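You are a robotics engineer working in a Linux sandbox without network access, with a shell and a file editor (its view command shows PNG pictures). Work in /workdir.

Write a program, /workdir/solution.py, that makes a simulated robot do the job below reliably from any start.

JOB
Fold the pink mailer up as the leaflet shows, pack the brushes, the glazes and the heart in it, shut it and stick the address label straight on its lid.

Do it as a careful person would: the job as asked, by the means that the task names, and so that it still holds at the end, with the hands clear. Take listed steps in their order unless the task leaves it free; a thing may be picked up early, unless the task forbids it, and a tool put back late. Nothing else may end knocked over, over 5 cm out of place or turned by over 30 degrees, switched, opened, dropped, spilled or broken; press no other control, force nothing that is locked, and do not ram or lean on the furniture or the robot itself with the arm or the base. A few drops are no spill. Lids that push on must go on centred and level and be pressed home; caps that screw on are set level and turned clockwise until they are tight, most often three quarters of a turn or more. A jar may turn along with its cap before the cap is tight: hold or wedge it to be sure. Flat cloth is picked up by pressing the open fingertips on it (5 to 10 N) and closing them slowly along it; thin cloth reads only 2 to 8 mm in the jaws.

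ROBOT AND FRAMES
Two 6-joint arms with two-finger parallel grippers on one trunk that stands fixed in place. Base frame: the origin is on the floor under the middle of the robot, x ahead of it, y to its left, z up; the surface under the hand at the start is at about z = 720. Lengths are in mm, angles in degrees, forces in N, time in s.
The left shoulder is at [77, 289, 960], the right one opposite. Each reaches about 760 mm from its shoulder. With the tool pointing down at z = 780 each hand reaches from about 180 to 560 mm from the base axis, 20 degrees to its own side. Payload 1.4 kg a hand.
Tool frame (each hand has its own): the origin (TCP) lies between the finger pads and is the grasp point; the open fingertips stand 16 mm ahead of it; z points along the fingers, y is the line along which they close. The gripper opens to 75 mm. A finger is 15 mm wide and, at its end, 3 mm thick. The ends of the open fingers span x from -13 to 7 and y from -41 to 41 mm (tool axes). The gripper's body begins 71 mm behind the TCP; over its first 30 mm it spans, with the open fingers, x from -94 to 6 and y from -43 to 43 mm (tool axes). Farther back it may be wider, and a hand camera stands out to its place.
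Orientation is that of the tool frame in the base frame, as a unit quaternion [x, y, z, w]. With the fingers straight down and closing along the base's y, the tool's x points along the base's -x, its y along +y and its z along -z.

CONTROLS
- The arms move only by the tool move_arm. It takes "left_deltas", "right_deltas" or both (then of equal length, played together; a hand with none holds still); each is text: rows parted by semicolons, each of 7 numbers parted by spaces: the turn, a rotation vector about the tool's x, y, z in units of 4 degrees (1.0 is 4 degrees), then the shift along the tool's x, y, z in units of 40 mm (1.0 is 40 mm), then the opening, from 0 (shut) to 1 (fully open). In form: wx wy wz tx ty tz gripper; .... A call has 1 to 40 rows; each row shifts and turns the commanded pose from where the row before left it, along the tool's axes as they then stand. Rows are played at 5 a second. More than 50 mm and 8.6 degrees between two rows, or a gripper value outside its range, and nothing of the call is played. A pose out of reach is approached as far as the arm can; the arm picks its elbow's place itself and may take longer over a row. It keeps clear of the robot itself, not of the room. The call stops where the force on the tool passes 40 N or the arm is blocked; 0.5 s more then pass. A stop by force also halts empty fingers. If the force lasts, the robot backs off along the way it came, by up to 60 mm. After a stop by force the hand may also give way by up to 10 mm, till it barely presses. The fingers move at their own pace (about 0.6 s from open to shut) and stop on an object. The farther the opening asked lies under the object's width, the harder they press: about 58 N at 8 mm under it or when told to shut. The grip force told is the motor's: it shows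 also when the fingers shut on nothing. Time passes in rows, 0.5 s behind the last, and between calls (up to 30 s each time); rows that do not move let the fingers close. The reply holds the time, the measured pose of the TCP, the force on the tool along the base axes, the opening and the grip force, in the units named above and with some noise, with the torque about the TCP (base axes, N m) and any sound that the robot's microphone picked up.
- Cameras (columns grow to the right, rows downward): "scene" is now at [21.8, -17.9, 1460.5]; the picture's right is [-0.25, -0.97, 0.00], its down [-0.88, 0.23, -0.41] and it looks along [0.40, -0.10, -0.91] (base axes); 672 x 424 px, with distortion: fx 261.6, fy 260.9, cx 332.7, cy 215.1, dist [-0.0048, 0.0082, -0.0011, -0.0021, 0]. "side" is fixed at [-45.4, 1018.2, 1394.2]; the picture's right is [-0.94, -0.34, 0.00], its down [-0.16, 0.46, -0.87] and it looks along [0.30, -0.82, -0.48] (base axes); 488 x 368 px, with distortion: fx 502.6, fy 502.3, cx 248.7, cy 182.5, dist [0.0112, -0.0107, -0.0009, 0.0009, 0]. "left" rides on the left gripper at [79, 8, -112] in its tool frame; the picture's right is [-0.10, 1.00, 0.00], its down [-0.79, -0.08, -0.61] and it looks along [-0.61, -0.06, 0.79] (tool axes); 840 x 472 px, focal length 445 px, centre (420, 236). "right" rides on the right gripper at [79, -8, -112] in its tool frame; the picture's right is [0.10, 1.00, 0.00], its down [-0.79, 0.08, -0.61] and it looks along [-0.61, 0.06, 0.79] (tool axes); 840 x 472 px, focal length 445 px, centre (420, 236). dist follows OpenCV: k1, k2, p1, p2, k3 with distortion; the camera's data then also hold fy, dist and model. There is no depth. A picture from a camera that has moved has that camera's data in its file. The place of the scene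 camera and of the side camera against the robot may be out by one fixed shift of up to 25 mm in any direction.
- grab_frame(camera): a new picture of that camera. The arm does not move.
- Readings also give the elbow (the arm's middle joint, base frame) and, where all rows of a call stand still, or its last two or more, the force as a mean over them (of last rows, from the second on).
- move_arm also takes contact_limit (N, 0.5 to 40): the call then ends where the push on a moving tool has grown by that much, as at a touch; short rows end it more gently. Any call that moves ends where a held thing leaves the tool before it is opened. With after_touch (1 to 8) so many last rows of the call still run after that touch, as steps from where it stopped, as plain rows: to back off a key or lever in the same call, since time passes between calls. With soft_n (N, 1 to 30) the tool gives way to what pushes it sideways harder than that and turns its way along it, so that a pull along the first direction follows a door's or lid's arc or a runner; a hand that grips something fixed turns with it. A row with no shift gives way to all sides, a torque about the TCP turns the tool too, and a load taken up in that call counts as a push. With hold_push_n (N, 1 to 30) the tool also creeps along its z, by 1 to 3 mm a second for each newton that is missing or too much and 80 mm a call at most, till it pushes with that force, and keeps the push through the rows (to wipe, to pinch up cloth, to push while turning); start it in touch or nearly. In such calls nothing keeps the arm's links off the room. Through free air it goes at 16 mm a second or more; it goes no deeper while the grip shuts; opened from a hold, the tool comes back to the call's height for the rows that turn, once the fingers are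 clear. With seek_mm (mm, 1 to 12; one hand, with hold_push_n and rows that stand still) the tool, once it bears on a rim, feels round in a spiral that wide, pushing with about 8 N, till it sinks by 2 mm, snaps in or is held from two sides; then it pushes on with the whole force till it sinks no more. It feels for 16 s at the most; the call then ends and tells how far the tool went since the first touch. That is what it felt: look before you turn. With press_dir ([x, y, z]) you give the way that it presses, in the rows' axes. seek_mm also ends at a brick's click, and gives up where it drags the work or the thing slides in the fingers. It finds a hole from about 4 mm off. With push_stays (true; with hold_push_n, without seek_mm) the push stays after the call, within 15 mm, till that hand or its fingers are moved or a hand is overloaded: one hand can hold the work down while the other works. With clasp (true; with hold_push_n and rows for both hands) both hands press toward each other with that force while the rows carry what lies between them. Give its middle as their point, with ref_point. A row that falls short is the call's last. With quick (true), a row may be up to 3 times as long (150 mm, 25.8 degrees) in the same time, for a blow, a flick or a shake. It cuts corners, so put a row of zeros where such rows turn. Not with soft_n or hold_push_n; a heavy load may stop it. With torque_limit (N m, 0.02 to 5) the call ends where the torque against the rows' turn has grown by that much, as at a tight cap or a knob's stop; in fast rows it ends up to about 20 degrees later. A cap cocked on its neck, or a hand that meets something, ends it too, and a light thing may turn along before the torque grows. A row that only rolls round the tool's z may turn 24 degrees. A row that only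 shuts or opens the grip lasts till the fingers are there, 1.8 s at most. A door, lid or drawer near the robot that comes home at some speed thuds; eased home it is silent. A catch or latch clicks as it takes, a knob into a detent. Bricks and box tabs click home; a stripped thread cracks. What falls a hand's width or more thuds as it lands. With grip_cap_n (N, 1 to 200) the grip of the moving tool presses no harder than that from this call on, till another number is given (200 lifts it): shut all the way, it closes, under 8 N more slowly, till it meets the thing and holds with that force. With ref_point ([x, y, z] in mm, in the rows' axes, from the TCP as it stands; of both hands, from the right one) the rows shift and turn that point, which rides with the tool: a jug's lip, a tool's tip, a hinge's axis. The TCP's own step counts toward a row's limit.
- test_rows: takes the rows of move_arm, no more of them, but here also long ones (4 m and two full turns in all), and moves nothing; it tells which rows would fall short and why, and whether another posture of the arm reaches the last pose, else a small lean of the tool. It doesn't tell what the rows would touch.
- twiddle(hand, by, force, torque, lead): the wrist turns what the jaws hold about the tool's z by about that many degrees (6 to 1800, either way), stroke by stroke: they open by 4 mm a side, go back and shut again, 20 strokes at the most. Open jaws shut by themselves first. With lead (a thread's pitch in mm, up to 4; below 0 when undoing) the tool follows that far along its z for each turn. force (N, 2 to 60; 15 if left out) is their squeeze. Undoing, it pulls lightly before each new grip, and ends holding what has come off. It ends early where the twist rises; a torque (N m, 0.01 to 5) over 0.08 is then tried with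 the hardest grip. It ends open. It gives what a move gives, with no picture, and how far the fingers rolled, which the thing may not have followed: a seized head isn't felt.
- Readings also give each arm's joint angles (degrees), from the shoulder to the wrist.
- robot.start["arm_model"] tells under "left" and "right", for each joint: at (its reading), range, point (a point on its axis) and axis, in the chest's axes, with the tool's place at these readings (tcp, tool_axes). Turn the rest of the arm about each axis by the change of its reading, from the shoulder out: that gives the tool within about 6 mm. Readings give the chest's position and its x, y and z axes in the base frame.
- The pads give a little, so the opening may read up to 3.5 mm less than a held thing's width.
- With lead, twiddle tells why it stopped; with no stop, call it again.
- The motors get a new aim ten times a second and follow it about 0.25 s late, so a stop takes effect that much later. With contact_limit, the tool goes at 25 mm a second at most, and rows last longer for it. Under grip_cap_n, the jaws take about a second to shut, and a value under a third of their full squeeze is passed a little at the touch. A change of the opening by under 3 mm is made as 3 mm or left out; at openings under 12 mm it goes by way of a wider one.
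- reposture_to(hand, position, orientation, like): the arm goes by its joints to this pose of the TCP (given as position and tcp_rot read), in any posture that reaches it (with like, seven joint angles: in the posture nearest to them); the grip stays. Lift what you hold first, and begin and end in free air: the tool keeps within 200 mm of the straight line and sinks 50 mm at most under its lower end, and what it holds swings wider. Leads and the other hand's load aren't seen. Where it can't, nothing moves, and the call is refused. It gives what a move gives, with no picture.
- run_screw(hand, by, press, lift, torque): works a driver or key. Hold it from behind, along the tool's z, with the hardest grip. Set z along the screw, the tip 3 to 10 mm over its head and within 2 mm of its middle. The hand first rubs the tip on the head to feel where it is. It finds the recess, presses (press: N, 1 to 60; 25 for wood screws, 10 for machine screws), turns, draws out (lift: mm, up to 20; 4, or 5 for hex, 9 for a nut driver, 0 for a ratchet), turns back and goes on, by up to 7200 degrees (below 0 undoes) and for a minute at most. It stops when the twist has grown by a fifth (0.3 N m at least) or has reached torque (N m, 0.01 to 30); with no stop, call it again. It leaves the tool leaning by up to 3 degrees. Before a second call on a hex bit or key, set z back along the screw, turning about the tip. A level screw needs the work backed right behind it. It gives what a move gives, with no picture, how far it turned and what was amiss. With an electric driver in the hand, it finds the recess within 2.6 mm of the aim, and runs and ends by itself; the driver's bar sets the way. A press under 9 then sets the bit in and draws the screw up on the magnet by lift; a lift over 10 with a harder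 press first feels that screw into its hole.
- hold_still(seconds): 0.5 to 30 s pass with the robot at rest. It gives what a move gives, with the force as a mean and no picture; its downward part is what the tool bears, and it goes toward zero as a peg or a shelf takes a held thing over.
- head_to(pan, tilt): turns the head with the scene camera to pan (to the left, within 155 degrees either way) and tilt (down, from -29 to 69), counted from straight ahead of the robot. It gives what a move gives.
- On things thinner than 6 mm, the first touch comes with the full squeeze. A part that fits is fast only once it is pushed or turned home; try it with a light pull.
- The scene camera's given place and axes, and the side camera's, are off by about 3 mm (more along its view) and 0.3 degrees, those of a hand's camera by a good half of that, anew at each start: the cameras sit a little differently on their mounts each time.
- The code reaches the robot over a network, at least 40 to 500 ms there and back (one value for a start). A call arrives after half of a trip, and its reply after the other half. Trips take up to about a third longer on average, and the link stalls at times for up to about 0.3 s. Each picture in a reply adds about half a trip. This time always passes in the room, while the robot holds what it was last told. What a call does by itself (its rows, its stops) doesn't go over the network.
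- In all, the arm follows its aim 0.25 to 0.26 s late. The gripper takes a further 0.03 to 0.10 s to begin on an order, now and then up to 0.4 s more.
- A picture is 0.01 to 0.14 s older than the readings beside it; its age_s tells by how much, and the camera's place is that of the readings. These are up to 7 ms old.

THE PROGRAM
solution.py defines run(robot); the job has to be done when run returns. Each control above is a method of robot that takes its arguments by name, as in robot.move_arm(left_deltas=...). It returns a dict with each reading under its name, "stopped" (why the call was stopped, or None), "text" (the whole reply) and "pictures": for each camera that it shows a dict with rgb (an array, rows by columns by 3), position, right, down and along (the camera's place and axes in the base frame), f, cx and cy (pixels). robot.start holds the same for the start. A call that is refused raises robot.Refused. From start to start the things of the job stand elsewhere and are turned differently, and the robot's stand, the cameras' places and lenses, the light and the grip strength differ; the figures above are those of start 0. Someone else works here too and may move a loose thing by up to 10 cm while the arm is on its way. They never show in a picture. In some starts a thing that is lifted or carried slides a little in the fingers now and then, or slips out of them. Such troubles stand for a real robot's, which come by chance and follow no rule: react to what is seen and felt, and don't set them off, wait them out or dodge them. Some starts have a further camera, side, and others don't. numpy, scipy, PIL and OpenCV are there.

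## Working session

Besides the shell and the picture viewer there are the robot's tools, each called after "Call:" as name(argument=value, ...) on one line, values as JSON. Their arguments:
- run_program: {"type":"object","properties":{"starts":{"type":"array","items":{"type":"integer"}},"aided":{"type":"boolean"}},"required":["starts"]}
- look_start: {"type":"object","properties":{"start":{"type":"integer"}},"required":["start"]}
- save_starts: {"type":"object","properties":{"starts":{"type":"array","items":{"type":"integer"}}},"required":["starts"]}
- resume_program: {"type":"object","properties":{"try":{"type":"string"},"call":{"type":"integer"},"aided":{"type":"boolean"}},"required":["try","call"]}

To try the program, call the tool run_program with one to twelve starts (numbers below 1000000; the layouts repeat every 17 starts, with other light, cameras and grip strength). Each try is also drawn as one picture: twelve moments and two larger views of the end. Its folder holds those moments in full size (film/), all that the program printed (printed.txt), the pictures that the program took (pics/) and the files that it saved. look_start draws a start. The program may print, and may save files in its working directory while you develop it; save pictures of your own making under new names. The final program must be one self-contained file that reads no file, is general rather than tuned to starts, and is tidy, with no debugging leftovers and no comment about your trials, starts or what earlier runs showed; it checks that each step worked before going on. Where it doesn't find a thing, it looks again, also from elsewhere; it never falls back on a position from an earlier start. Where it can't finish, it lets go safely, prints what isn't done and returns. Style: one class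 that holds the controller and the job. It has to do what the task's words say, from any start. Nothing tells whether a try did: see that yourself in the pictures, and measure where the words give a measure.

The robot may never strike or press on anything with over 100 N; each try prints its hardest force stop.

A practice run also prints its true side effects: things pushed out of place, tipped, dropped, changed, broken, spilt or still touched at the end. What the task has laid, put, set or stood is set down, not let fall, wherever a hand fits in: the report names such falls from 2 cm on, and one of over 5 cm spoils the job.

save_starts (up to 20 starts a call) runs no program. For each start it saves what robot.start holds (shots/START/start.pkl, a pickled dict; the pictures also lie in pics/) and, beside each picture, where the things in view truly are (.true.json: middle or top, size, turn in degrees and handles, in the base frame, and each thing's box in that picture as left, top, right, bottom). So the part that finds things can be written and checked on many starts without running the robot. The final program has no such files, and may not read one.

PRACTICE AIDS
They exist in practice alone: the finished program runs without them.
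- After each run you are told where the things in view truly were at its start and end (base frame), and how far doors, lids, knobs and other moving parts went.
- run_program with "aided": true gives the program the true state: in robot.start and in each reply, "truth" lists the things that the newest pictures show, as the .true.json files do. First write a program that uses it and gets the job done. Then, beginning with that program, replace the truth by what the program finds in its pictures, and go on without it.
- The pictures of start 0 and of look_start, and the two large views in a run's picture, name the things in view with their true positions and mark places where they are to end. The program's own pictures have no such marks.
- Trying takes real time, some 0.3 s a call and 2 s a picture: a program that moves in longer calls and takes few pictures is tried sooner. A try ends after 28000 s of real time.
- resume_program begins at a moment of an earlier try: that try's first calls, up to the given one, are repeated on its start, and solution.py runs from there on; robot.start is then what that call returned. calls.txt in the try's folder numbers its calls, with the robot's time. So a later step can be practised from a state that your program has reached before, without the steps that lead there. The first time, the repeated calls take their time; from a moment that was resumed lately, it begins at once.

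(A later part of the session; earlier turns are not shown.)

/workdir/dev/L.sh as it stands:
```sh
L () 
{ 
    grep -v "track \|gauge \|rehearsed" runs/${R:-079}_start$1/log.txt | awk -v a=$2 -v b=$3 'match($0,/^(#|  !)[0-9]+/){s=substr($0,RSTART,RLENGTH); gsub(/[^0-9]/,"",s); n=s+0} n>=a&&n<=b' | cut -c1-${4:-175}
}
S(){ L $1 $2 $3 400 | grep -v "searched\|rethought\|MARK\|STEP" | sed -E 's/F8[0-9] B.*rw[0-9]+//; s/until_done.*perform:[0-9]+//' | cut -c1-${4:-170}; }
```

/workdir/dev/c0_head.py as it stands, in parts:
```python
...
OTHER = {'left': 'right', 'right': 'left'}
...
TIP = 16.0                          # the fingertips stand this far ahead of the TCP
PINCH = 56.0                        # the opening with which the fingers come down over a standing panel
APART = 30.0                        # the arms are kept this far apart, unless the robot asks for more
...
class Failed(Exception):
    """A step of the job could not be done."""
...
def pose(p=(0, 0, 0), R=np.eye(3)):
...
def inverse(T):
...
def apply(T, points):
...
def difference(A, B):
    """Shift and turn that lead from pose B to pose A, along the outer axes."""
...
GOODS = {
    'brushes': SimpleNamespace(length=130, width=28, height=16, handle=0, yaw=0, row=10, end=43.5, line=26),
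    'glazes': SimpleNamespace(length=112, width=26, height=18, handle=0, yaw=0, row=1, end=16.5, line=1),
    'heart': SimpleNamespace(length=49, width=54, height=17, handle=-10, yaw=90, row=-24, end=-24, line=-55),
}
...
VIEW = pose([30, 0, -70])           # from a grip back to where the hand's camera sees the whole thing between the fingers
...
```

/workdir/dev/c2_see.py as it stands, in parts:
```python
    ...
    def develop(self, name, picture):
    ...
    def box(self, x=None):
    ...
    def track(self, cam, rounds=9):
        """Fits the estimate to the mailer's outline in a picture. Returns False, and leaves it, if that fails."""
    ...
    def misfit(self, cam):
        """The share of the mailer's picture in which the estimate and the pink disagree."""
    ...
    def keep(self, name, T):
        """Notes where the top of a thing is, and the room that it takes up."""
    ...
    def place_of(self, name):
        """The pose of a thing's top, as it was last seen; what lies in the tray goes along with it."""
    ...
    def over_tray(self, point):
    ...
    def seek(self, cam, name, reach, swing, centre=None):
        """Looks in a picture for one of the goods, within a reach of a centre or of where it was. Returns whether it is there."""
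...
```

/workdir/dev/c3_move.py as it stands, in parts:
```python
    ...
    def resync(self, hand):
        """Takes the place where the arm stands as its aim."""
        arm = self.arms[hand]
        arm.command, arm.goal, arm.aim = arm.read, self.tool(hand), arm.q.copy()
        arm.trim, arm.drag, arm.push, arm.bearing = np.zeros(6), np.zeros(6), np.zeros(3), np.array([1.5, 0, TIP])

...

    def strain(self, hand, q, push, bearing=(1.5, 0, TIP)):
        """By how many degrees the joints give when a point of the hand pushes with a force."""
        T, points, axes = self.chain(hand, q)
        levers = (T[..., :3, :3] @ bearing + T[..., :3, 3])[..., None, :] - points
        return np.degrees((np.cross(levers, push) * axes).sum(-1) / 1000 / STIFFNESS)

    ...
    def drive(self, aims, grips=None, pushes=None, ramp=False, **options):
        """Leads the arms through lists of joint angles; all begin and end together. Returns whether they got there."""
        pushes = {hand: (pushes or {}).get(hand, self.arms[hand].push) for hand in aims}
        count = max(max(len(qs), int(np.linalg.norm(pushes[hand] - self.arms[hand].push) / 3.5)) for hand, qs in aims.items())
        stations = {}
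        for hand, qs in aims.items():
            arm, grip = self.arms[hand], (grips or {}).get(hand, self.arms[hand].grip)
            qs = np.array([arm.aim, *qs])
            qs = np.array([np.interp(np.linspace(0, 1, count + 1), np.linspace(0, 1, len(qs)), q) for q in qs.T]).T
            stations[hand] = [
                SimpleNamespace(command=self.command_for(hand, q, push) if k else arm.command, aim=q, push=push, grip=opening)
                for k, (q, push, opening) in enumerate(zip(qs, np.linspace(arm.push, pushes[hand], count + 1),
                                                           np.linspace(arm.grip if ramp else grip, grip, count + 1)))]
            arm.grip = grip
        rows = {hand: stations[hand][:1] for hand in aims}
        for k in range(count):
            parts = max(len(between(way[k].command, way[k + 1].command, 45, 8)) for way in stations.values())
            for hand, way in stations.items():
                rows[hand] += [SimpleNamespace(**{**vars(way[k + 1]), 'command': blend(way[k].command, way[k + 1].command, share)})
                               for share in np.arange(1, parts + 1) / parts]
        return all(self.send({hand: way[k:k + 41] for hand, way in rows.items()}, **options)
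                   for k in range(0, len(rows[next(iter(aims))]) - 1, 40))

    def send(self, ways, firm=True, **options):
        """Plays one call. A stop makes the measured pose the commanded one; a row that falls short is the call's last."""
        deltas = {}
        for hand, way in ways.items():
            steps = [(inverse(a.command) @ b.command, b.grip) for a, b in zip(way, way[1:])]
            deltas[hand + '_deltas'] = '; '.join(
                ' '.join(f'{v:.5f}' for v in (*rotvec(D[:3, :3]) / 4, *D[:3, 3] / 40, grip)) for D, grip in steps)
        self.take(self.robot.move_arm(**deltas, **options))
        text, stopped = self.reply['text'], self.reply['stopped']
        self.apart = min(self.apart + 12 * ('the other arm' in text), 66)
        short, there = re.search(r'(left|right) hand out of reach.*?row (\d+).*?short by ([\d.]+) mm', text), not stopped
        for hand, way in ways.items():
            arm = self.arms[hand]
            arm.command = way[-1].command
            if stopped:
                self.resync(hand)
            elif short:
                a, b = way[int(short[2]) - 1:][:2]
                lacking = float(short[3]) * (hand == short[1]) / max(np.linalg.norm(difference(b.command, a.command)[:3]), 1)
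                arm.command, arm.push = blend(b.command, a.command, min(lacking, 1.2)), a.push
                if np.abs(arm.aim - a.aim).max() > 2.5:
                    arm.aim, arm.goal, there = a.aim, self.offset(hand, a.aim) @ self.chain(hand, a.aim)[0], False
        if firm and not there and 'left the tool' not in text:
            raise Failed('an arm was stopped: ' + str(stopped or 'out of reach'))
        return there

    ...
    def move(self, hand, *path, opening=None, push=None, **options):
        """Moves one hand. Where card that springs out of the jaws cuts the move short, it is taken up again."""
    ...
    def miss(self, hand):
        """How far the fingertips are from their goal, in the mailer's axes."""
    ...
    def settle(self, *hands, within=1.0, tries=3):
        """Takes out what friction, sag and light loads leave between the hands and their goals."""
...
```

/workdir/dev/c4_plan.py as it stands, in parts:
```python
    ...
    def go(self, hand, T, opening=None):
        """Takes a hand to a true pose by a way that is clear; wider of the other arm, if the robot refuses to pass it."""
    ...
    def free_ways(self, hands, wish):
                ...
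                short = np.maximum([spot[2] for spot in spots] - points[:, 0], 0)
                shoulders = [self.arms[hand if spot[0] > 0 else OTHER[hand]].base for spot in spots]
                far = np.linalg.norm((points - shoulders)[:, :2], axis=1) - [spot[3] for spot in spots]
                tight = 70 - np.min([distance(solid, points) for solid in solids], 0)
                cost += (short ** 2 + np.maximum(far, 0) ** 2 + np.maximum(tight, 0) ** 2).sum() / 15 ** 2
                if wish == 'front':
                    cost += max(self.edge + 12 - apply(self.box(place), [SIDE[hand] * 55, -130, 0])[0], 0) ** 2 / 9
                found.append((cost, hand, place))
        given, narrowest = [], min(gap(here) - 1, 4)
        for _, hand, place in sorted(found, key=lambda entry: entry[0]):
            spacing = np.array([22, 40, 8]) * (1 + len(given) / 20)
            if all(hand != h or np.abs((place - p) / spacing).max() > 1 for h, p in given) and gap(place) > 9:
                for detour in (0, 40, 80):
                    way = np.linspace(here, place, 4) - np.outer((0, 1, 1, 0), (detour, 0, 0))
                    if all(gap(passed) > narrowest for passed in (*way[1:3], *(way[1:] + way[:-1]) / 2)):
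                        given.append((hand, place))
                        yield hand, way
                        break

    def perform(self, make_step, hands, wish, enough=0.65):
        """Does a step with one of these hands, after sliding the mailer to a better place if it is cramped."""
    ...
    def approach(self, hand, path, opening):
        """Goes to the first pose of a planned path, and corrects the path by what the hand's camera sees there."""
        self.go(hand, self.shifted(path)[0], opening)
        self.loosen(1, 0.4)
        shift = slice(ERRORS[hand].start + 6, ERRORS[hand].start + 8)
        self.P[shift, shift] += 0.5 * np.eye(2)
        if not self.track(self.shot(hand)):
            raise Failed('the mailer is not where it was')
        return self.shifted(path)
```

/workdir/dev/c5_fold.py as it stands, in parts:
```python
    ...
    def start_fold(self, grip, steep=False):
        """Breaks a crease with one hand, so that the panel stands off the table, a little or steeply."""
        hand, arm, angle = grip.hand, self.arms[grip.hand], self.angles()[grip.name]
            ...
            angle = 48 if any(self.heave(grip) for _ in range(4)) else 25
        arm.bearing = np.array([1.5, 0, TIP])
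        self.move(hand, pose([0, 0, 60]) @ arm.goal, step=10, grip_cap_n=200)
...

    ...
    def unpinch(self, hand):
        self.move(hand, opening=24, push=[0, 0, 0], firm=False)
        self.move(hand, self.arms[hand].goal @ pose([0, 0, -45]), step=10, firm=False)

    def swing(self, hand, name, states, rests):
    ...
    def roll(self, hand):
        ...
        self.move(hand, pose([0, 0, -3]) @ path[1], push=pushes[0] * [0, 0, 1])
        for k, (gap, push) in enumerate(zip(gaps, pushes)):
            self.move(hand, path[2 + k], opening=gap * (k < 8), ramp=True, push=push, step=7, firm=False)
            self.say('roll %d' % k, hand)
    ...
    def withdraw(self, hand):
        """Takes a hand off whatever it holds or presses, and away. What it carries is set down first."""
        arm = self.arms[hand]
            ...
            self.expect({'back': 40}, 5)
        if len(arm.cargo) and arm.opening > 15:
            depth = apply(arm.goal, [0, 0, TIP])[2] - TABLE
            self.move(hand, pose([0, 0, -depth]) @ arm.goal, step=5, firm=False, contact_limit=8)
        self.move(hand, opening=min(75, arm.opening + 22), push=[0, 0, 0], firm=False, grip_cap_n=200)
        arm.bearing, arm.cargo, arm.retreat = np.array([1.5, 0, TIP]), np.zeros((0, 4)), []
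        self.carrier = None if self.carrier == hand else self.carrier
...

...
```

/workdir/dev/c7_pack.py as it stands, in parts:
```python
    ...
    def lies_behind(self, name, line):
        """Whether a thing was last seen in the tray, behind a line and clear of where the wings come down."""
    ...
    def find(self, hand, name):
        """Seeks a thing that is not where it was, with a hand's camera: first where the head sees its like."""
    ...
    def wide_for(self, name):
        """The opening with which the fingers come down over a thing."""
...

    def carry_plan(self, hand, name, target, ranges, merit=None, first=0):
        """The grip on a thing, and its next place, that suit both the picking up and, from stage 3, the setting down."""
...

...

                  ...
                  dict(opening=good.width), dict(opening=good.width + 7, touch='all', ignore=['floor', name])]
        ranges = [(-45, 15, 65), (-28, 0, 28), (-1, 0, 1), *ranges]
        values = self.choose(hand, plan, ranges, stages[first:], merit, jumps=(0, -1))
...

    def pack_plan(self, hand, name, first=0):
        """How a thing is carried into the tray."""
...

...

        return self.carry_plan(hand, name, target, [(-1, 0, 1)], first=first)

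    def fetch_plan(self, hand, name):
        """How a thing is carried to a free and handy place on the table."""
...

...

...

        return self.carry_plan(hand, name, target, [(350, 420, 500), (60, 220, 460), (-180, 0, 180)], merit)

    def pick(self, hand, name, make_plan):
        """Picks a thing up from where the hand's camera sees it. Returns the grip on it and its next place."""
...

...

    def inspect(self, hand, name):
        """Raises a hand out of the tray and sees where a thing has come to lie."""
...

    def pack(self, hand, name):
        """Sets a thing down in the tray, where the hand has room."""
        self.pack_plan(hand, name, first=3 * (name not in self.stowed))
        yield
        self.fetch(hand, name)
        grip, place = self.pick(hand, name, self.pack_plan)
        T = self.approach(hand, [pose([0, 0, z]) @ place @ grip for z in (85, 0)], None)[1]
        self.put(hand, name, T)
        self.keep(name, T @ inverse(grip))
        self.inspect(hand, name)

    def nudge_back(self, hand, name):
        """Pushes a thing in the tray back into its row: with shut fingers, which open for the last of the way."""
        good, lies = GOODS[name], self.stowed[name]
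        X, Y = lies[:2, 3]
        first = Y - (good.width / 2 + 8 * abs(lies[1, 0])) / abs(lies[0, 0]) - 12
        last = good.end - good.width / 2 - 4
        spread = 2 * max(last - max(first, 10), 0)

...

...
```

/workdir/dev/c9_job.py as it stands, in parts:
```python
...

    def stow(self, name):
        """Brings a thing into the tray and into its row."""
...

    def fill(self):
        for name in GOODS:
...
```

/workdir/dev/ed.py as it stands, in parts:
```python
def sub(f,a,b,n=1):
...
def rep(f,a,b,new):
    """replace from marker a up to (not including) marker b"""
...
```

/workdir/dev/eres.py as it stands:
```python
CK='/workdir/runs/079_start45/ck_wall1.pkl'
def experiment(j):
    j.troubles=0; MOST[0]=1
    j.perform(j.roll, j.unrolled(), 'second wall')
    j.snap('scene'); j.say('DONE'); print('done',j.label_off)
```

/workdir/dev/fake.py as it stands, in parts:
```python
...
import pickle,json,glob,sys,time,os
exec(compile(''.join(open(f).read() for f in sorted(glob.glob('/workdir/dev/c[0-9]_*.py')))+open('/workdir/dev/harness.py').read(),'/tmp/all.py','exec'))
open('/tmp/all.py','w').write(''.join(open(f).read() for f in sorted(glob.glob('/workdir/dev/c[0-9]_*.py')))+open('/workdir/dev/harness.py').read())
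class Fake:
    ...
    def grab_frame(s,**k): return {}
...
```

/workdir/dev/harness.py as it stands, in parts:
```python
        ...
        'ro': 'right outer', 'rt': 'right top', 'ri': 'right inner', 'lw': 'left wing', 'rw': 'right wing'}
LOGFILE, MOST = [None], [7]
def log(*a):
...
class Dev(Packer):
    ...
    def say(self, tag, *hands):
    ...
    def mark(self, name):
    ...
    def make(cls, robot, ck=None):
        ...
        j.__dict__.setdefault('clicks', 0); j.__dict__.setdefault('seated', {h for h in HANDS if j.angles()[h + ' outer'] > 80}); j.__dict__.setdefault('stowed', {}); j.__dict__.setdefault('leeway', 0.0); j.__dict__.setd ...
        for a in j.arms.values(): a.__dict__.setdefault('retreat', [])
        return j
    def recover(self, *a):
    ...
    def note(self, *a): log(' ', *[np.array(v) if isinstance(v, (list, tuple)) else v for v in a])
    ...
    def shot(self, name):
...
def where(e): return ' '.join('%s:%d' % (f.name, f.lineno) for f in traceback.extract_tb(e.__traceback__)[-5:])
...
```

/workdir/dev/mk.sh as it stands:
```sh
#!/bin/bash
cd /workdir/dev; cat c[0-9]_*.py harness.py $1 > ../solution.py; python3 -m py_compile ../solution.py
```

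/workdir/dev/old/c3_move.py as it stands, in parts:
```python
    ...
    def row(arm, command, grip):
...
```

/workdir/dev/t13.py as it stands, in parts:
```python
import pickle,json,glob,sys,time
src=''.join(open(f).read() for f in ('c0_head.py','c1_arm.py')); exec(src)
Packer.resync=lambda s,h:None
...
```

```bash
cd /workdir; grep -h "STEP packing the heart\|lid checked" runs/079_start*/log.txt | grep -o "^#[0-9]* t[0-9]* [a-zA-Z]* \| L-\?[0-9]* T[0-9]*\|gla.*" | paste - - - | cut -c1-150; . dev/L.sh; S 54 877 899 200
```

```text
#578 t1374 STEP 	 L-32 T76	gla [ 0.5 14.6 12. ] y-1 t0; hea [  2.7 -23.   20. ] y0 t22
#642 t1501 lid 	 L91 T88	gla [ 0.3 16.  12. ] y0 t0; hea [  2.6 -22.   11. ] y0 t0
#587 t1491 STEP 	 L-31 T74	gla [-0.5 14.  12. ] y179 t0; hea [ -1.  -29.1  11. ] y-180 t0
#651 t1628 lid 	 L91 T88	gla [-0.7 15.  12. ] y-180 t0; hea [ -1.5 -29.   11. ] y-180 t0
#636 t1542 STEP 	 L-33 T79	gla [-1.2 17.  12. ] y-180 t0; hea [ -0.2 -26.1  11. ] y0 t0
#701 t1667 lid 	 L91 T88	gla [-1.5 15.1 12. ] y-180 t0; hea [  0.1 -27.   11. ] y0 t0
#661 t1599 STEP 	 L-34 T81	gla [-2.9 16.9 12. ] y0 t0
#682 t1636 STEP 	 L-34 T81	gla [-2.9 16.9 12. ] y0 t0; hea [  0.2 -23.   11. ] y179 t0
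#735 t1730 lid 	 L91 T88	gla [-1.8 15.9 12. ] y0 t0; hea [  1.2 -23.   11. ] y179 t0
#584 t1383 STEP 	 L-30 T73	gla [ 0.3 16.1 12. ] y179 t0; hea [ -1.3 -26.3  11. ] y177 t0
#636 t1471 lid 	 L91 T88	gla [ 0.7 15.1 12. ] y-180 t0; hea [ -0.6 -27.2  11. ] y177 t0
#899 t2080 STEP 	 L-35 T81	gla [-0.3 17.  12. ] y0 t0; hea [ -2.5 -31.   11. ] y179 t0
#952 t2177 lid 	 L69 T103	gla [-0.3 16.  12. ] y0 t0; hea [ -1.5 -31.   11. ] y-180 t0
#998 t2254 lid 	 L64 T104	gla [-0.2 16.3 12. ] y0 t0; hea [ -1.3 -30.2  11. ] y-180 t0
#1043 t2331 lid 	 L73 T101	gla [-1.5 14.2 12. ] y1 t0; hea [ -2.5 -32.9  11. ] y-180 t0
#1089 t2411 lid 	 L76 T100	gla [-0.3 15.2 12. ] y1 t0; hea [ -1.4 -32.9  11. ] y-180 t0
#1134 t2491 lid 	 L74 T101	gla [-0.2 15.8 12. ] y0 t0; hea [ -1.6 -32.7  11. ] y-180 t0
#599 t1611 STEP 	 L-33 T81	gla [-5. 15. 12.] y1 t0
#612 t1641 STEP 	 L-33 T81	gla [-5. 15. 12.] y1 t0
#641 t1716 STEP 	 L-32 T81	gla [-4. 14. 12.] y1 t0; hea [ 11. -40.  29.] y-170 t117
#655 t1767 STEP 	 L-32 T81	gla [-4. 14. 12.] y1 t0; hea [ 11. -40.  29.] y-170 t117
#671 t1819 STEP 	 L-32 T81	gla [-4. 14. 12.] y1 t0; hea [ 11. -40.  29.] y-170 t117
#720 t1919 lid 	 L91 T88	gla [-4. 15. 12.] y1 t0; hea [ 6. -8. 24.] y-179 t36
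#604 t1655 STEP 	 L-28 T72	gla [ 1.  13.6 12. ] y-1 t0; hea [  1.  -26.5  11. ] y1 t0
#656 t1767 lid 	 L91 T88	gla [ 0.2 13.3 12. ] y-1 t0; hea [ -0.3 -27.7  11. ] y1 t0
#665 t1539 STEP 	 L-31 T79	gla [ 2.3 16.9 12. ] y0 t0; hea [ -1.8 -25.1  11. ] y-180 t0
#715 t1629 lid 	 L91 T88	gla [ 2.6 15.8 12. ] y0 t0; hea [ -1.7 -25.3  11. ] y-180 t0
#877 t2034 packed | box[428, -29, 721] y-91 t0  | off [-10.9  -6.6  -0.2] rt+5 bru [-4.8 43.9 11. ] y0 t0; gla [-0.3 17.  12. ] y0 t0
  seek left heart 0.90 [-5.6  0.7 -1. ]
#885 t2051 gripped l miss[-1.3  3.2  0.4] F[0 0 0] o55 | 
#889 t2064 carried l miss[ 2.8 -5.   1.5] F[-4 -4 -1] o54 | 
#894 t2071 set l miss[-0.1 -3.1  2.2] F[0 0 5] o54 | 
  seek left heart 0.73 [-4.6  0.9  0.5]
#899 t2080 packed | box[428, -29, 721] y-91 t0  | off [-13.8  -5.8  -0.2] rt+5 bru [-4.8 43.9 11. ] y0 t0; gla [-0.3 17.  12. ] y0 t0; hea [ -2.5 -31.   11. ] y179 t0
  label plan [-7.8 -0.2 74.7 36. ] [148.9   6.6  -4.3]
```

```bash
cd /workdir; sed -n 1,62p dev/c1_arm.py | cut -c1-170; sed -n '/def shot(/,/def /p' dev/c2_see.py
```

```text
class Packer:
    """The controller of the two arms, and the job."""

    def __init__(self, robot):
        self.robot = robot
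        self.random = np.random.default_rng(0)
        self.things, self.places = {}, {}   # the solids to keep clear of, and the poses of things' tops
        self.stowed = {}                    # the poses, in the mailer's frame, of the goods that lie in the tray
        self.leeway = 0.0                   # how far the thing that is being packed may stay short of its row
        self.edge = 0.0                     # x of the table's near edge
        self.carrier = None                 # the hand that has the mailer in its jaws
        self.apart = APART
        self.unfinished = set()             # the creases whose bending was broken off
        self.clicks = 0                     # how many clicks have been heard since a wall was begun
        self.seated = set()                 # the side walls whose tabs have clicked
        self.label_laid = False             # whether the label has been brought down on the lid
        self.label_off = None               # by how many mm and degrees it was then seen off its place
        self.planned = np.eye(4)            # the mailer's pose for which the present step was planned
        self.room, self.least = 9.0, 0.1    # the least room in the plans made so far, and the least that will do
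        self.arms = {hand: self.read_model(robot.start, hand) for hand in HANDS}
        self.take(robot.start)
        self.x = np.zeros(STATES)
        spread = np.zeros(STATES)
        spread[ERRORS['scene']] = SCENE_SPREAD
        for hand in HANDS:
            spread[ERRORS[hand]] = ARM_SPREAD
        self.P = np.diag(np.maximum(spread, 0.01) ** 2)
        for hand, arm in self.arms.items():
            arm.grip = min(1.0, arm.opening / 75)
            self.resync(hand)

    # ------------------------------------------------------------ kinematics

    @staticmethod
    def read_model(start, hand):
        """The arm's measures, from its joints as they stand when all of them read zero."""
        model, used = start['arm_model'][hand], [0, 1, 3, 4, 5, 6]
        T, p = pose(start['chest position']), []
        for i in used:
            p.append(apply(T, model['point'][i]))
            T = T @ about(np.array(model['point'][i]), turn(unit(model['axis'][i]) * -model['at'][i]))
        tcp, fore = apply(T, model['tcp']), p[3] - p[2]
        return SimpleNamespace(
            limits=np.array(model['range'])[used], base=np.r_[p[0][:2], p[1][2]],
            links=np.array([p[1][0] - p[0][0], p[2][2] - p[1][2], np.linalg.norm(fore), p[5][2] - p[3][2]]),
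            bend=np.arctan2(-fore[0], fore[2]), wrist=np.array([p[5][0] - tcp[0], 0, -abs(tcp[1] - p[4][1])]),
            q=None, way=np.zeros(6), cargo=np.zeros((0, 4)), retreat=[])

    def take(self, reply):
        """Keeps the readings of a reply."""
        self.reply = reply
        self.clicks += reply['text'].count('click')
        for hand, arm in self.arms.items():
            q = np.array(reply[hand + '_joint angles'])[[0, 1, 3, 4, 5, 6]]
            if arm.q is not None:
                arm.way = np.where(np.abs(q - arm.q) > 0.25, np.sign(q - arm.q), arm.way)
            arm.q = q
            arm.read = pose(reply[hand + '_position'], Rotation.from_quat(reply[hand + '_tcp_rot']).as_matrix())
            arm.opening, arm.squeeze = reply[hand + '_opening'], reply[hand + '_finger_force']
            arm.force = np.array(reply[hand + '_contact_force'])
    def shot(self, name):
        """A new picture, with its camera's data and the measures of colour that are used."""
        return self.develop(name, self.robot.grab_frame(camera=name)['pictures'][name])

    def develop(self, name, picture):
```

```bash
cd /workdir/dev; cat > /tmp/e.py <<'F'
from ed import *
# --- stops reset both hands
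sub('c1_arm.py',"q=None, way=np.zeros(6), cargo=np.zeros((0, 4)), retreat=[])","q=None, way=np.zeros(6), bearing=FINGERTIP, owed=np.zeros(3), cargo=NO_CARGO, source=None, retreat=[])")
sub('c1_arm.py',"        self.edge = 0.0  ","        self.fallen = False                 # whether that thing has slipped out of the fingers\n        self.edge = 0.0  ")
sub('c0_head.py',"PINCH = 56.0 ","FINGERTIP = np.array([1.5, 0, TIP])\nNO_CARGO = np.zeros((0, 4))         # the balls (x, y, z, radius) that cover what an empty hand holds\nPINCH = 56.0 ")
sub('c2_see.py',"""        return self.develop(name, self.robot.grab_frame(camera=name)['pictures'][name])""",
"""        reply = self.robot.grab_frame(camera=name)
        self.clicks += reply.get('text', '').count('click')
        return self.develop(name, reply['pictures'][name])""")
sub('c3_move.py',"arm.trim, arm.drag, arm.push, arm.bearing = np.zeros(6), np.zeros(6), np.zeros(3), np.array([1.5, 0, TIP])","arm.trim, arm.drag, arm.push = np.zeros(6), np.zeros(6), np.zeros(3)")
sub('c3_move.py',"bearing=(1.5, 0, TIP)):","bearing=FINGERTIP):")
sub('c3_move.py',"""        pushes = {hand: (pushes or {}).get""","""        for hand, arm in self.arms.items():
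            owed, arm.owed = arm.owed, np.zeros(3)
            if owed.any() and hand not in aims:     # a stop has taken the push off the hand that holds the work
                self.drive({hand: [arm.aim]}, pushes={hand: owed}, firm=False)
        pushes = {hand: (pushes or {}).get""")
rep('c3_move.py',"        for hand, way in ways.items():\n            arm = self.arms[hand]\n            arm.command = way[-1].command","                a, b = way[int(short[2]) - 1:][:2]",
"""        for hand, arm in self.arms.items():
            way = ways.get(hand)
            arm.command = way[-1].command if way else arm.command
            if way and len(arm.cargo) and 'left the tool' in text:
                arm.cargo, self.fallen = NO_CARGO, True
            if stopped:
                arm.owed = arm.owed if way else arm.push
                self.resync(hand)
            elif short and way:
""")
sub('c3_move.py','A stop makes the measured pose the commanded one;','A stop makes the measured poses the commanded ones;')
for f in ('c5_fold.py',):
    s=open(f).read().replace("bearing = np.array([1.5, 0, TIP])","bearing = FINGERTIP"); open(f,'w').write(s)
# --- roll
sub('c5_fold.py',"""        for k, (gap, push) in enumerate(zip(gaps, pushes)):
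""","""        if pushes[0][2] < -1:       # the fingertip has felt the table, and would stick to it
            path[2], pushes[0] = pose([0, 0, np.clip(self.miss(hand)[2], -1.5, 5) + 2]) @ path[2], pushes[0] * [1, 1, 0]
            self.move(hand, pose([0, 0, 2]) @ path[1], push=[0, 0, 0])
        for k, (gap, push) in enumerate(zip(gaps, pushes)):
""")
sub('c5_fold.py',"""        self.move(hand, self.arms[hand].goal @ pose([0, 0, -45]), step=10, firm=False)
""","""        for way in (self.arms[hand].goal @ pose([0, 0, -45]), pose([0, 0, 45]) @ self.arms[hand].goal):
            with suppress(Failed):
                return self.move(hand, way, step=10, firm=False)
""")
sub('c5_fold.py',"""        if len(arm.cargo) and arm.opening > 15:
""","""        if len(arm.cargo) and arm.opening > 15:
            with suppress(Failed):
                self.go(hand, arm.source)
""")
sub('c5_fold.py',"arm.bearing, arm.cargo, arm.retreat = np.array([1.5, 0, TIP]), np.zeros((0, 4)), []","arm.bearing, arm.cargo, arm.retreat = FINGERTIP, NO_CARGO, []")
sub('c5_fold.py',"What it carries is set down first.","What it carries is put back first.")
# --- planning
sub('c4_plan.py',"given, narrowest = [], min(gap(here) - 1, 4)","given, narrowest = [], min(gap(here) - 1, 7)")
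sub('c4_plan.py',"for passed in (*way[1:3], *(way[1:] + way[:-1]) / 2)):","for passed in np.linspace(way[:-1], way[1:], 10)[1:].reshape(-1, 3)):")
sub('c4_plan.py',"""        if not self.track(self.shot(hand)):
            raise Failed('the mailer is not where it was')""","""        cam = self.shot(hand)
        if not self.track(cam) and self.misfit(cam) > (0.16 if self.stowed or len(self.arms[hand].cargo) else 0.04):
            raise Failed('the mailer is not where it was')""")
# --- packing
sub('c0_head.py',"handle=-10, yaw=90, row=-24, end=-24, line=-55","handle=-10, yaw=90, row=-26, end=-18, line=-53")
sub('c7_pack.py',"def carry_plan(self, hand, name, target, ranges, merit=None, first=0):","def carry_plan(self, hand, name, target, lean, ranges, merit=None, first=0):")
sub('c7_pack.py',"ranges = [(-45, 15, 65), (-28","ranges = [(-45, 15, lean), (-28")
sub('c7_pack.py',"target, [(-1, 0, 1)], first=first)","target, 45, [(-1, 0, 1)], first=first)")
sub('c7_pack.py',"target, [(350, 420, 500),","target, 65, [(350, 420, 500),")
rep('c7_pack.py',"    def pick(self","    def inspect(self",'''    def next_carry(self, hand, name, enough):
        """The way into the tray or, if no grip suits both that and where a thing lies, to a handier place."""
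        self.room = 9.0
        with suppress(Failed):
            plan = self.pack_plan(hand, name)
            if self.room > enough:
                return plan
        return self.fetch_plan(hand, name)

    def reach_for(self, hand, name, enough):
        """Brings the open fingers down round a thing that the hand's camera sees. Returns the grip and the next place."""
        higher = 0.0
        for _ in range(6):
            grip, place = self.next_carry(hand, name, enough)
            planned = self.place_of(name)
            self.go(hand, planned @ grip @ VIEW, self.wide_for(name))
            if not self.seek(self.shot(hand), name, 35, 18):
                raise Failed(f'the {name} had moved')
            if np.abs(difference(self.places[name], planned)).max() < 14:
                T = pose([0, 0, higher]) @ self.places[name] @ grip
                self.move(hand, pose([0, 0, 24]) @ T, step=10)
                self.settle(hand, tries=2)
                self.move(hand, T, step=6)
                if self.miss(hand)[2] < 4:
                    return grip, place
                self.say('blocked', hand)
                self.move(hand, pose([0, 0, 30]) @ T, step=8)
                higher += 2.5
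        raise Failed(f'the fingers do not get round the {name}')

    def pick(self, hand, name, enough):
        """Picks a thing up. Returns the grip on it and its next place."""
        arm, good = self.arms[hand], GOODS[name]
        grip, place = self.reach_for(hand, name, enough)
        self.settle(hand, tries=1)
        self.move(hand, opening=0, grip_cap_n=12)
        self.say('gripped', hand)
        if not -6 < arm.opening - good.width < 5:
            raise Failed(f'the fingers missed the {name}')
        self.things.pop(name, None)
        along = np.linspace(-1, 1, 7) * (good.length - good.width) / 2
        arm.cargo = np.c_[apply(inverse(grip), [(x, 0, -good.height / 2) for x in along]), np.full(7, good.width / 2)]
        arm.source = pose([0, 0, 30]) @ arm.goal
        self.move(hand, arm.source, step=8)
        return grip, place

    def put(self, hand, name, T, slide=(0, 0, 0)):
        """Sets down what a hand has carried to above a pose; it may slide it along just before."""
        arm, good = self.arms[hand], GOODS[name]
        self.say('carried', hand)
        if self.fallen or arm.opening < good.width - 8:
            self.fallen = True
            raise Failed(f'the {name} slipped out of the fingers')
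        self.move(hand, pose([0, 0, 24]) @ T, step=10)
        self.settle(hand, tries=2)
        self.move(hand, pose([0, 0, 4]) @ T, step=5)
        if self.miss(hand)[2] > 9:
            raise Failed(f'something is in the way of the {name}')
        T = pose(slide) @ T
        self.move(hand, pose([0, 0, 4]) @ T, T, step=3)
        self.move(hand, push=[0, 0, -2])
        self.say('set', hand)
        arm.cargo = NO_CARGO
        self.move(hand, opening=good.width + 7, push=[0, 0, 0], grip_cap_n=200)
        self.move(hand, pose([0, 0, 24]) @ T, step=6)

''')
rep('c7_pack.py',"    def pack(self","    def nudge_back(",'''    def pack(self, hand, name):
        """Carries a thing on its way into the tray. There the heart pushes what lies behind it to the back."""
        good = GOODS[name]
        self.pack_plan(hand, name, first=3 * (name not in self.stowed))
        enough = min(0.45, self.room - 0.15)
        yield
        grip, place = self.pick(hand, name, enough)
        if not self.over_tray(place[:3, 3]):
            self.go(hand, pose([0, 0, 50]) @ place @ grip)
            self.put(hand, name, place @ grip)
            return self.keep(name, place)
        T = self.approach(hand, [pose([0, 0, z]) @ place @ grip for z in (85, 0)], None)[1]
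        slide = self.box()[:3, 1] * (good.end - good.row) * (name == 'heart')
        self.put(hand, name, T, slide)
        self.keep(name, pose(slide / 2) @ T @ inverse(grip))
        self.inspect(hand, name)

''')
rep('c9_job.py',"    def stow(self","    def fill(",'''    def hands_for(self, name):
        hand = 'left' if self.place_of(name)[1, 3] > -60 else 'right'
        return [hand, OTHER[hand]] if name in self.stowed else [hand]

    def stow(self, name):
        """Brings a thing into the tray and into its row. After a trouble it is sought; after a fall it is set down anew."""
        self.leeway, self.fallen, lost = 0.0, False, False
        for _ in range(12):
            try:
                if lost:
                    self.find(self.hands_for(name)[0], name)
                fallen, self.fallen, lost = self.fallen, False, False
                if not fallen and self.lies_behind(name, GOODS[name].line - self.leeway):
                    break
                straight = self.lies_behind(name, -36) and abs(self.stowed[name][0, 0]) > 0.85
                step = self.nudge_back if straight and name != 'heart' and not fallen else self.pack
                self.perform(lambda hand: step(hand, name), self.hands_for(name), 'lid')
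            except Failed as trouble:
                self.note('TROUBLE', name, trouble, where(trouble))
                self.recover()
                lost = True
            self.say('STEP ' + name)
        if name not in self.stowed:
            raise Failed(f'packing the {name} did not work')
        self.mark('packed_' + name)

''')
sub('harness.py',"        for a in j.arms.values(): a.__dict__.setdefault('retreat', [])","        j.__dict__.setdefault('fallen', False)\n        for a in j.arms.values(): a.__dict__.setdefault('retreat', []); a.__dict__.setdefault('owed', np.zeros(3))")
sub('harness.py',"LOGFILE, MOST = [None], [7]","LOGFILE, MOST = [None], [12]")
F
PYTHONPATH=. python3 /tmp/e.py; cd ..; sed -n '/def send(/,/def play(/p' dev/c3_move.py; grep -n "cargo" dev/c8_label.py dev/c6_lid.py; cat dev/dryall.sh dev/dry.py
```

```text
    def send(self, ways, firm=True, **options):
        """Plays one call. A stop makes the measured poses the commanded ones; a row that falls short is the call's last."""
        deltas = {}
        for hand, way in ways.items():
            steps = [(inverse(a.command) @ b.command, b.grip) for a, b in zip(way, way[1:])]
            deltas[hand + '_deltas'] = '; '.join(
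                ' '.join(f'{v:.5f}' for v in (*rotvec(D[:3, :3]) / 4, *D[:3, 3] / 40, grip)) for D, grip in steps)
        self.take(self.robot.move_arm(**deltas, **options))
        text, stopped = self.reply['text'], self.reply['stopped']
        self.apart = min(self.apart + 12 * ('the other arm' in text), 66)
        short, there = re.search(r'(left|right) hand out of reach.*?row (\d+).*?short by ([\d.]+) mm', text), not stopped
        for hand, arm in self.arms.items():
            way = ways.get(hand)
            arm.command = way[-1].command if way else arm.command
            if way and len(arm.cargo) and 'left the tool' in text:
                arm.cargo, self.fallen = NO_CARGO, True
            if stopped:
                arm.owed = arm.owed if way else arm.push
                self.resync(hand)
            elif short and way:
                a, b = way[int(short[2]) - 1:][:2]
                lacking = float(short[3]) * (hand == short[1]) / max(np.linalg.norm(difference(b.command, a.command)[:3]), 1)
                arm.command, arm.push = blend(b.command, a.command, min(lacking, 1.2)), a.push
                if np.abs(arm.aim - a.aim).max() > 2.5:
                    arm.aim, arm.goal, there = a.aim, self.offset(hand, a.aim) @ self.chain(hand, a.aim)[0], False
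        if firm and not there and 'left the tool' not in text:
            raise Failed('an arm was stopped: ' + str(stopped or 'out of reach'))
        return there

    def play(self, paths, grips=None, pushes=None, step=15.0, swing=4.0, **options):
dev/c8_label.py:75:        self.arms[hand].cargo = np.array([(x, 0, z, 8) for x in (-18, 18) for z in (35, 55, 75)], float)
dev/c8_label.py:108:        self.arms[hand].cargo, self.label_laid = np.zeros((0, 4)), True
#!/bin/bash
# dryall.sh layouts...   (two at a time, in the background)
cd /workdir/dev; rm -f /tmp/dry*.txt /tmp/dryerr*
printf '%s\n' "$@" | WHY=1 OMP_NUM_THREADS=1 xargs -P2 -I{} sh -c 'timeout 500 python3 dry.py {} > /tmp/dryerr{} 2>&1'
for n in "$@"; do echo "== $n $(grep STEP /tmp/dry$n.txt | tail -1 | cut -c1-90) $(tail -1 /tmp/dry$n.txt | cut -c1-60) $(tail -n1 /tmp/dryerr$n | cut -c1-150)"; grep -E "TROUBLE" /tmp/dry$n.txt | cut -c1-150 | uniq -c | head -3; done
exec(open('/workdir/dev/fake.py').read())
for n in sys.argv[1:]:
    LOGFILE[0]=open(f'/tmp/dry{n}.txt','w')
    j=offline(int(n)); j.WHY=int(os.environ.get('WHY',0))
    try: j.survey(); j.fold(); j.fill(); j.shut(); j.label(); log('DONE')
    except Failed as e: log('FAILED',e,where(e))
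```

```bash
cd /workdir; grep -n "contact_limit" dev/c*.py | cut -c1-140; sed -i "s/np.zeros((0, 4)), True/NO_CARGO, True/" dev/c8_label.py; bash dev/mk.sh eres.py; (bash dev/dryall.sh 4 5 0 > /tmp/dryout.txt 2>&1 &)
```

```text
dev/c5_fold.py:556:            self.move(hand, pose([0, 0, -depth]) @ arm.goal, step=5, firm=False, contact_limit=8)
```

Call:
resume_program(try="079_start45", call=363, aided=true)

```text
start 45: the program ran to its end; ended at 1038 s after 48 calls; force stops 0; side effects: none; picture: runs/082_start45/film.png
truly, at the start (base frame, mm): pink mailer middle [311.0, 16.0, 721.0], turned -79.0 degrees; brushes middle [416.0, 433.0, 738.0], turned 9.0 degrees; pink mailer inside top [315.0, 17.0, 723.0], turned -79.0 degrees; glazes middle [431.0, 360.0, 739.0], turned 14.0 degrees; heart middle [465.0, 289.0, 738.0], turned 5.0 degrees; address label middle [333.0, -399.0, 795.0], turned -104.0 degrees; pink mailer front wall middle [222.0, -1.0, 721.0], turned to 0.0 degrees (shut 90.0, open 0.0); goods board middle [431.0, 360.0, 725.0], turned 11.0 degrees; pink mailer right front ear middle [245.0, -120.0, 721.0], turned to -0.0 degrees (shut 90.0, open 0.0); pink mailer right outer wall middle [335.0, -112.0, 721.0], turned to -0.0 degrees (shut 90.0, open 0.0); pink mailer right wall top middle [341.0, -146.0, 721.0], turned to -0.0 degrees (shut 90.0, open 0.0); pink mailer left inner wall middle [274.0, 212.0, 721.0], turned to 0.0 degrees (shut 90.0, open 0.0); pink mailer back wall middle [400.0, 32.0, 721.0], turned to -0.0 degrees (shut 90.0, open 0.0); pink mailer right back ear middle [421.0, -87.0, 721.0], turned to 0.0 degrees (shut 90.0, open 0.0); pink mailer right inner wall middle [347.0, -180.0,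 721.0], turned to 0.0 degrees (shut 90.0, open 0.0); pink mailer left front ear middle [201.0, 119.0, 721.0], turned to -0.0 degrees (shut 90.0, open 0.0)
truly, at the end (base frame, mm): pink mailer middle [418.0, -11.0, 721.0], turned -73.0 degrees; brushes middle [416.0, 433.0, 738.0], turned 9.0 degrees; pink mailer inside top [422.0, -10.0, 723.0], turned -73.0 degrees; glazes middle [431.0, 360.0, 739.0], turned 14.0 degrees; heart middle [465.0, 289.0, 738.0], turned 5.0 degrees; address label middle [333.0, -399.0, 795.0], turned -104.0 degrees; label feeder middle [377.0, -410.0, 757.0], turned -104.0 degrees; goods board middle [431.0, 360.0, 725.0], turned 11.0 degrees; pink mailer left lid wing middle [446.0, 112.0, 843.0], turned to 0.3 degrees (shut 90.0, open 0.0); pink mailer right wall top middle [445.0, -102.0, 784.0], turned to 90.5 degrees (shut 90.0, open 0.0); pink mailer left wall top middle [391.0, 80.0, 785.0], turned to 89.9 degrees (shut 90.0, open 0.0)
truly, parts that move: pink mailer front wall turns from 90 (shut) to 0 (open) degrees: 0 at the start, 0 to 89.3 on the way, 89.3 at the end; pink mailer right front ear turns from 90 (shut) to 0 (open) degrees: -0 at the start, -0 to 89.5 on the way, 89.5 at the end; pink mailer right outer wall turns from 90 (shut) to 0 (open) degrees: -0 at the start, -0 to 89.6 on the way, 89.6 at the end; pink mailer right wall top turns from 90 (shut) to 0 (open) degrees: -0 at the start, -0 to 90.6 on the way, 90.5 at the end; pink mailer left inner wall turns from 90 (shut) to 0 (open) degrees: 0 at the start, 0 to 104.6 on the way, 89.4 at the end; pink mailer back wall turns from 90 (shut) to 0 (open) degrees: -0 at the start, -0 to 90.5 on the way, 89.4 at the end; pink mailer right back ear turns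 from 90 (shut) to 0 (open) degrees: 0 at the start, 0 to 89.5 on the way, 89.5 at the end; pink mailer right inner wall turns from 90 (shut) to 0 (open) degrees: 0 at the start, 0 to 88.8 on the way, 88.8 at the end
done None
```

```bash
cd /workdir; . dev/L.sh; R=082 L 45 0 999 150 | head -40; cat /tmp/dryout.txt
```

```text
  !366 ['the right forearm leant on something, up to 7 N']
  realign right [-7.6 16.3 14.1]
  !367 ['the right forearm leant on something, up to 7 N']
  !368 ['the right forearm leant on something, up to 9 N']
#369 t975 holds r miss[  3.5 -12.7  -0.4] F[-1 -1 24] o30 | box[418, -11, 721] y-73 t0 F87 B89 lfe91 lbe90 rfe89 rbe89 li16 ro89 rt90 ri88
#374 t981 roll 0 l miss[-1.5  0.7 -0.3] F[-3 -2  2] o0 | li17
#375 t983 roll 1 l miss[-0.5 -1.8 -1.5] F[ 0  1 -2] o0 | lo14 lt8 li30
#376 t984 roll 2 l miss[-1.4 -5.1 -3. ] F[-2  0  2] o40 | lo39 lt11 li36
#377 t986 roll 3 l miss[-0.3  0.7 -0.2] F[-2  0  3] o70 | lo72 lt8 li30
#378 t986 refit | box[418, -11, 721] y-73 t0 F87 B89 lfe91 lbe90 rfe89 rbe89 lo72 lt8 li30 ro89 rt90 ri88 | off [ 3.3  0.7 -0.2] lt+10 
#379 t988 roll 4 l miss[-2.4 -1.  -2.9] F[-4 -1  0] o60 | lo90 lt12 li36
#380 t990 roll 5 l miss[0.7 2.7 2.3] F[-2 -2  0] o49 | lbe91 lt34 li46
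#381 t991 roll 6 l miss[-1.7  2.9  0.5] F[-1  0  3] o34 | lt72 li49
#382 t993 roll 7 l miss[-2.   3.8 -0.5] F[-1 -1  4] o21 | lfe90 lbe90 lo89 lt98 li54
#383 t994 roll 8 l miss[2.4 3.4 3.7] F[-6 -2  4] o16 | lfe89 lbe89 lt95 li67
#384 t995 squeezed l miss[2.4 3.4 3.6] F[-6 -2  4] o16 | lt94
#385 t997 sheared l miss[0.8 3.7 5.9] F[4 0 5] o15 | lt60 li104
  !387 ['stopped in row 3 (left hand): the held thing left the tool; the commanded pose is now the measured one']
#389 t1003 mid l miss[ 1.  -3.5 -3.2] F[-1  0  5] o15 | box[419, -10, 721] y-73 t0 lt72 li101
#390 t1004 deep l miss[ 0.8 -4.7  4.1] F[-2 -1 17] o15 | 
#391 t1005 pressed l miss[ 0.5 -5.1  3.1] F[-2 -3 26] o15 | li100
#393 t1008 knead l miss[-2.1 -3.9  3.2] F[-1 -2 21] o9 | box[419, -10, 722] y-73 t0 B88 lo90 lt75 li104
  !394 ['heard: click, click']
#394 t1009 sway l miss[ 1.3 -4.1  4.4] F[-10  -4  18] o9 | box[419, -10, 721] y-73 t0 F89 lt79 li100
#395 t1011 sway l miss[-7.9 -6.2  0. ] F[ 3 -2 19] o9 | B89 lt81 li99
#396 t1012 sway l miss[ 1.3 -4.   4. ] F[-10  -2  18] o9 | lt82 li98
#397 t1014 sway l miss[-7.8 -5.9  0.1] F[ 5 -4 19] o9 | lt83 li97
#398 t1016 sway l miss[ 1.5 -3.6  4.5] F[-11  -4  18] o9 | lfe90 lbe90 li96
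#399 t1017 seated l miss[-0.1 -2.6  2.9] F[-2 -2 17] o13 | box[419, -11, 721] y-73 t0 lt89 li90
#410 t1037 watched | box[418, -11, 721] y-73 t0 F89 B89 lfe89 lbe89 rfe89 rbe89 lo89 lt89 li89 ro89 rt90 ri88 | off [ 2.  -0.1 -0. ]  
#411 t1037 DONE | box[418, -11, 721] y-73 t0 F89 B89 lfe89 lbe89 rfe89 rbe89 lo89 lt89 li89 ro89 rt90 ri88 | off [ 2.  -0.1 -0. ]  cat: /tmp/dryout.txt: No such file or directory
```

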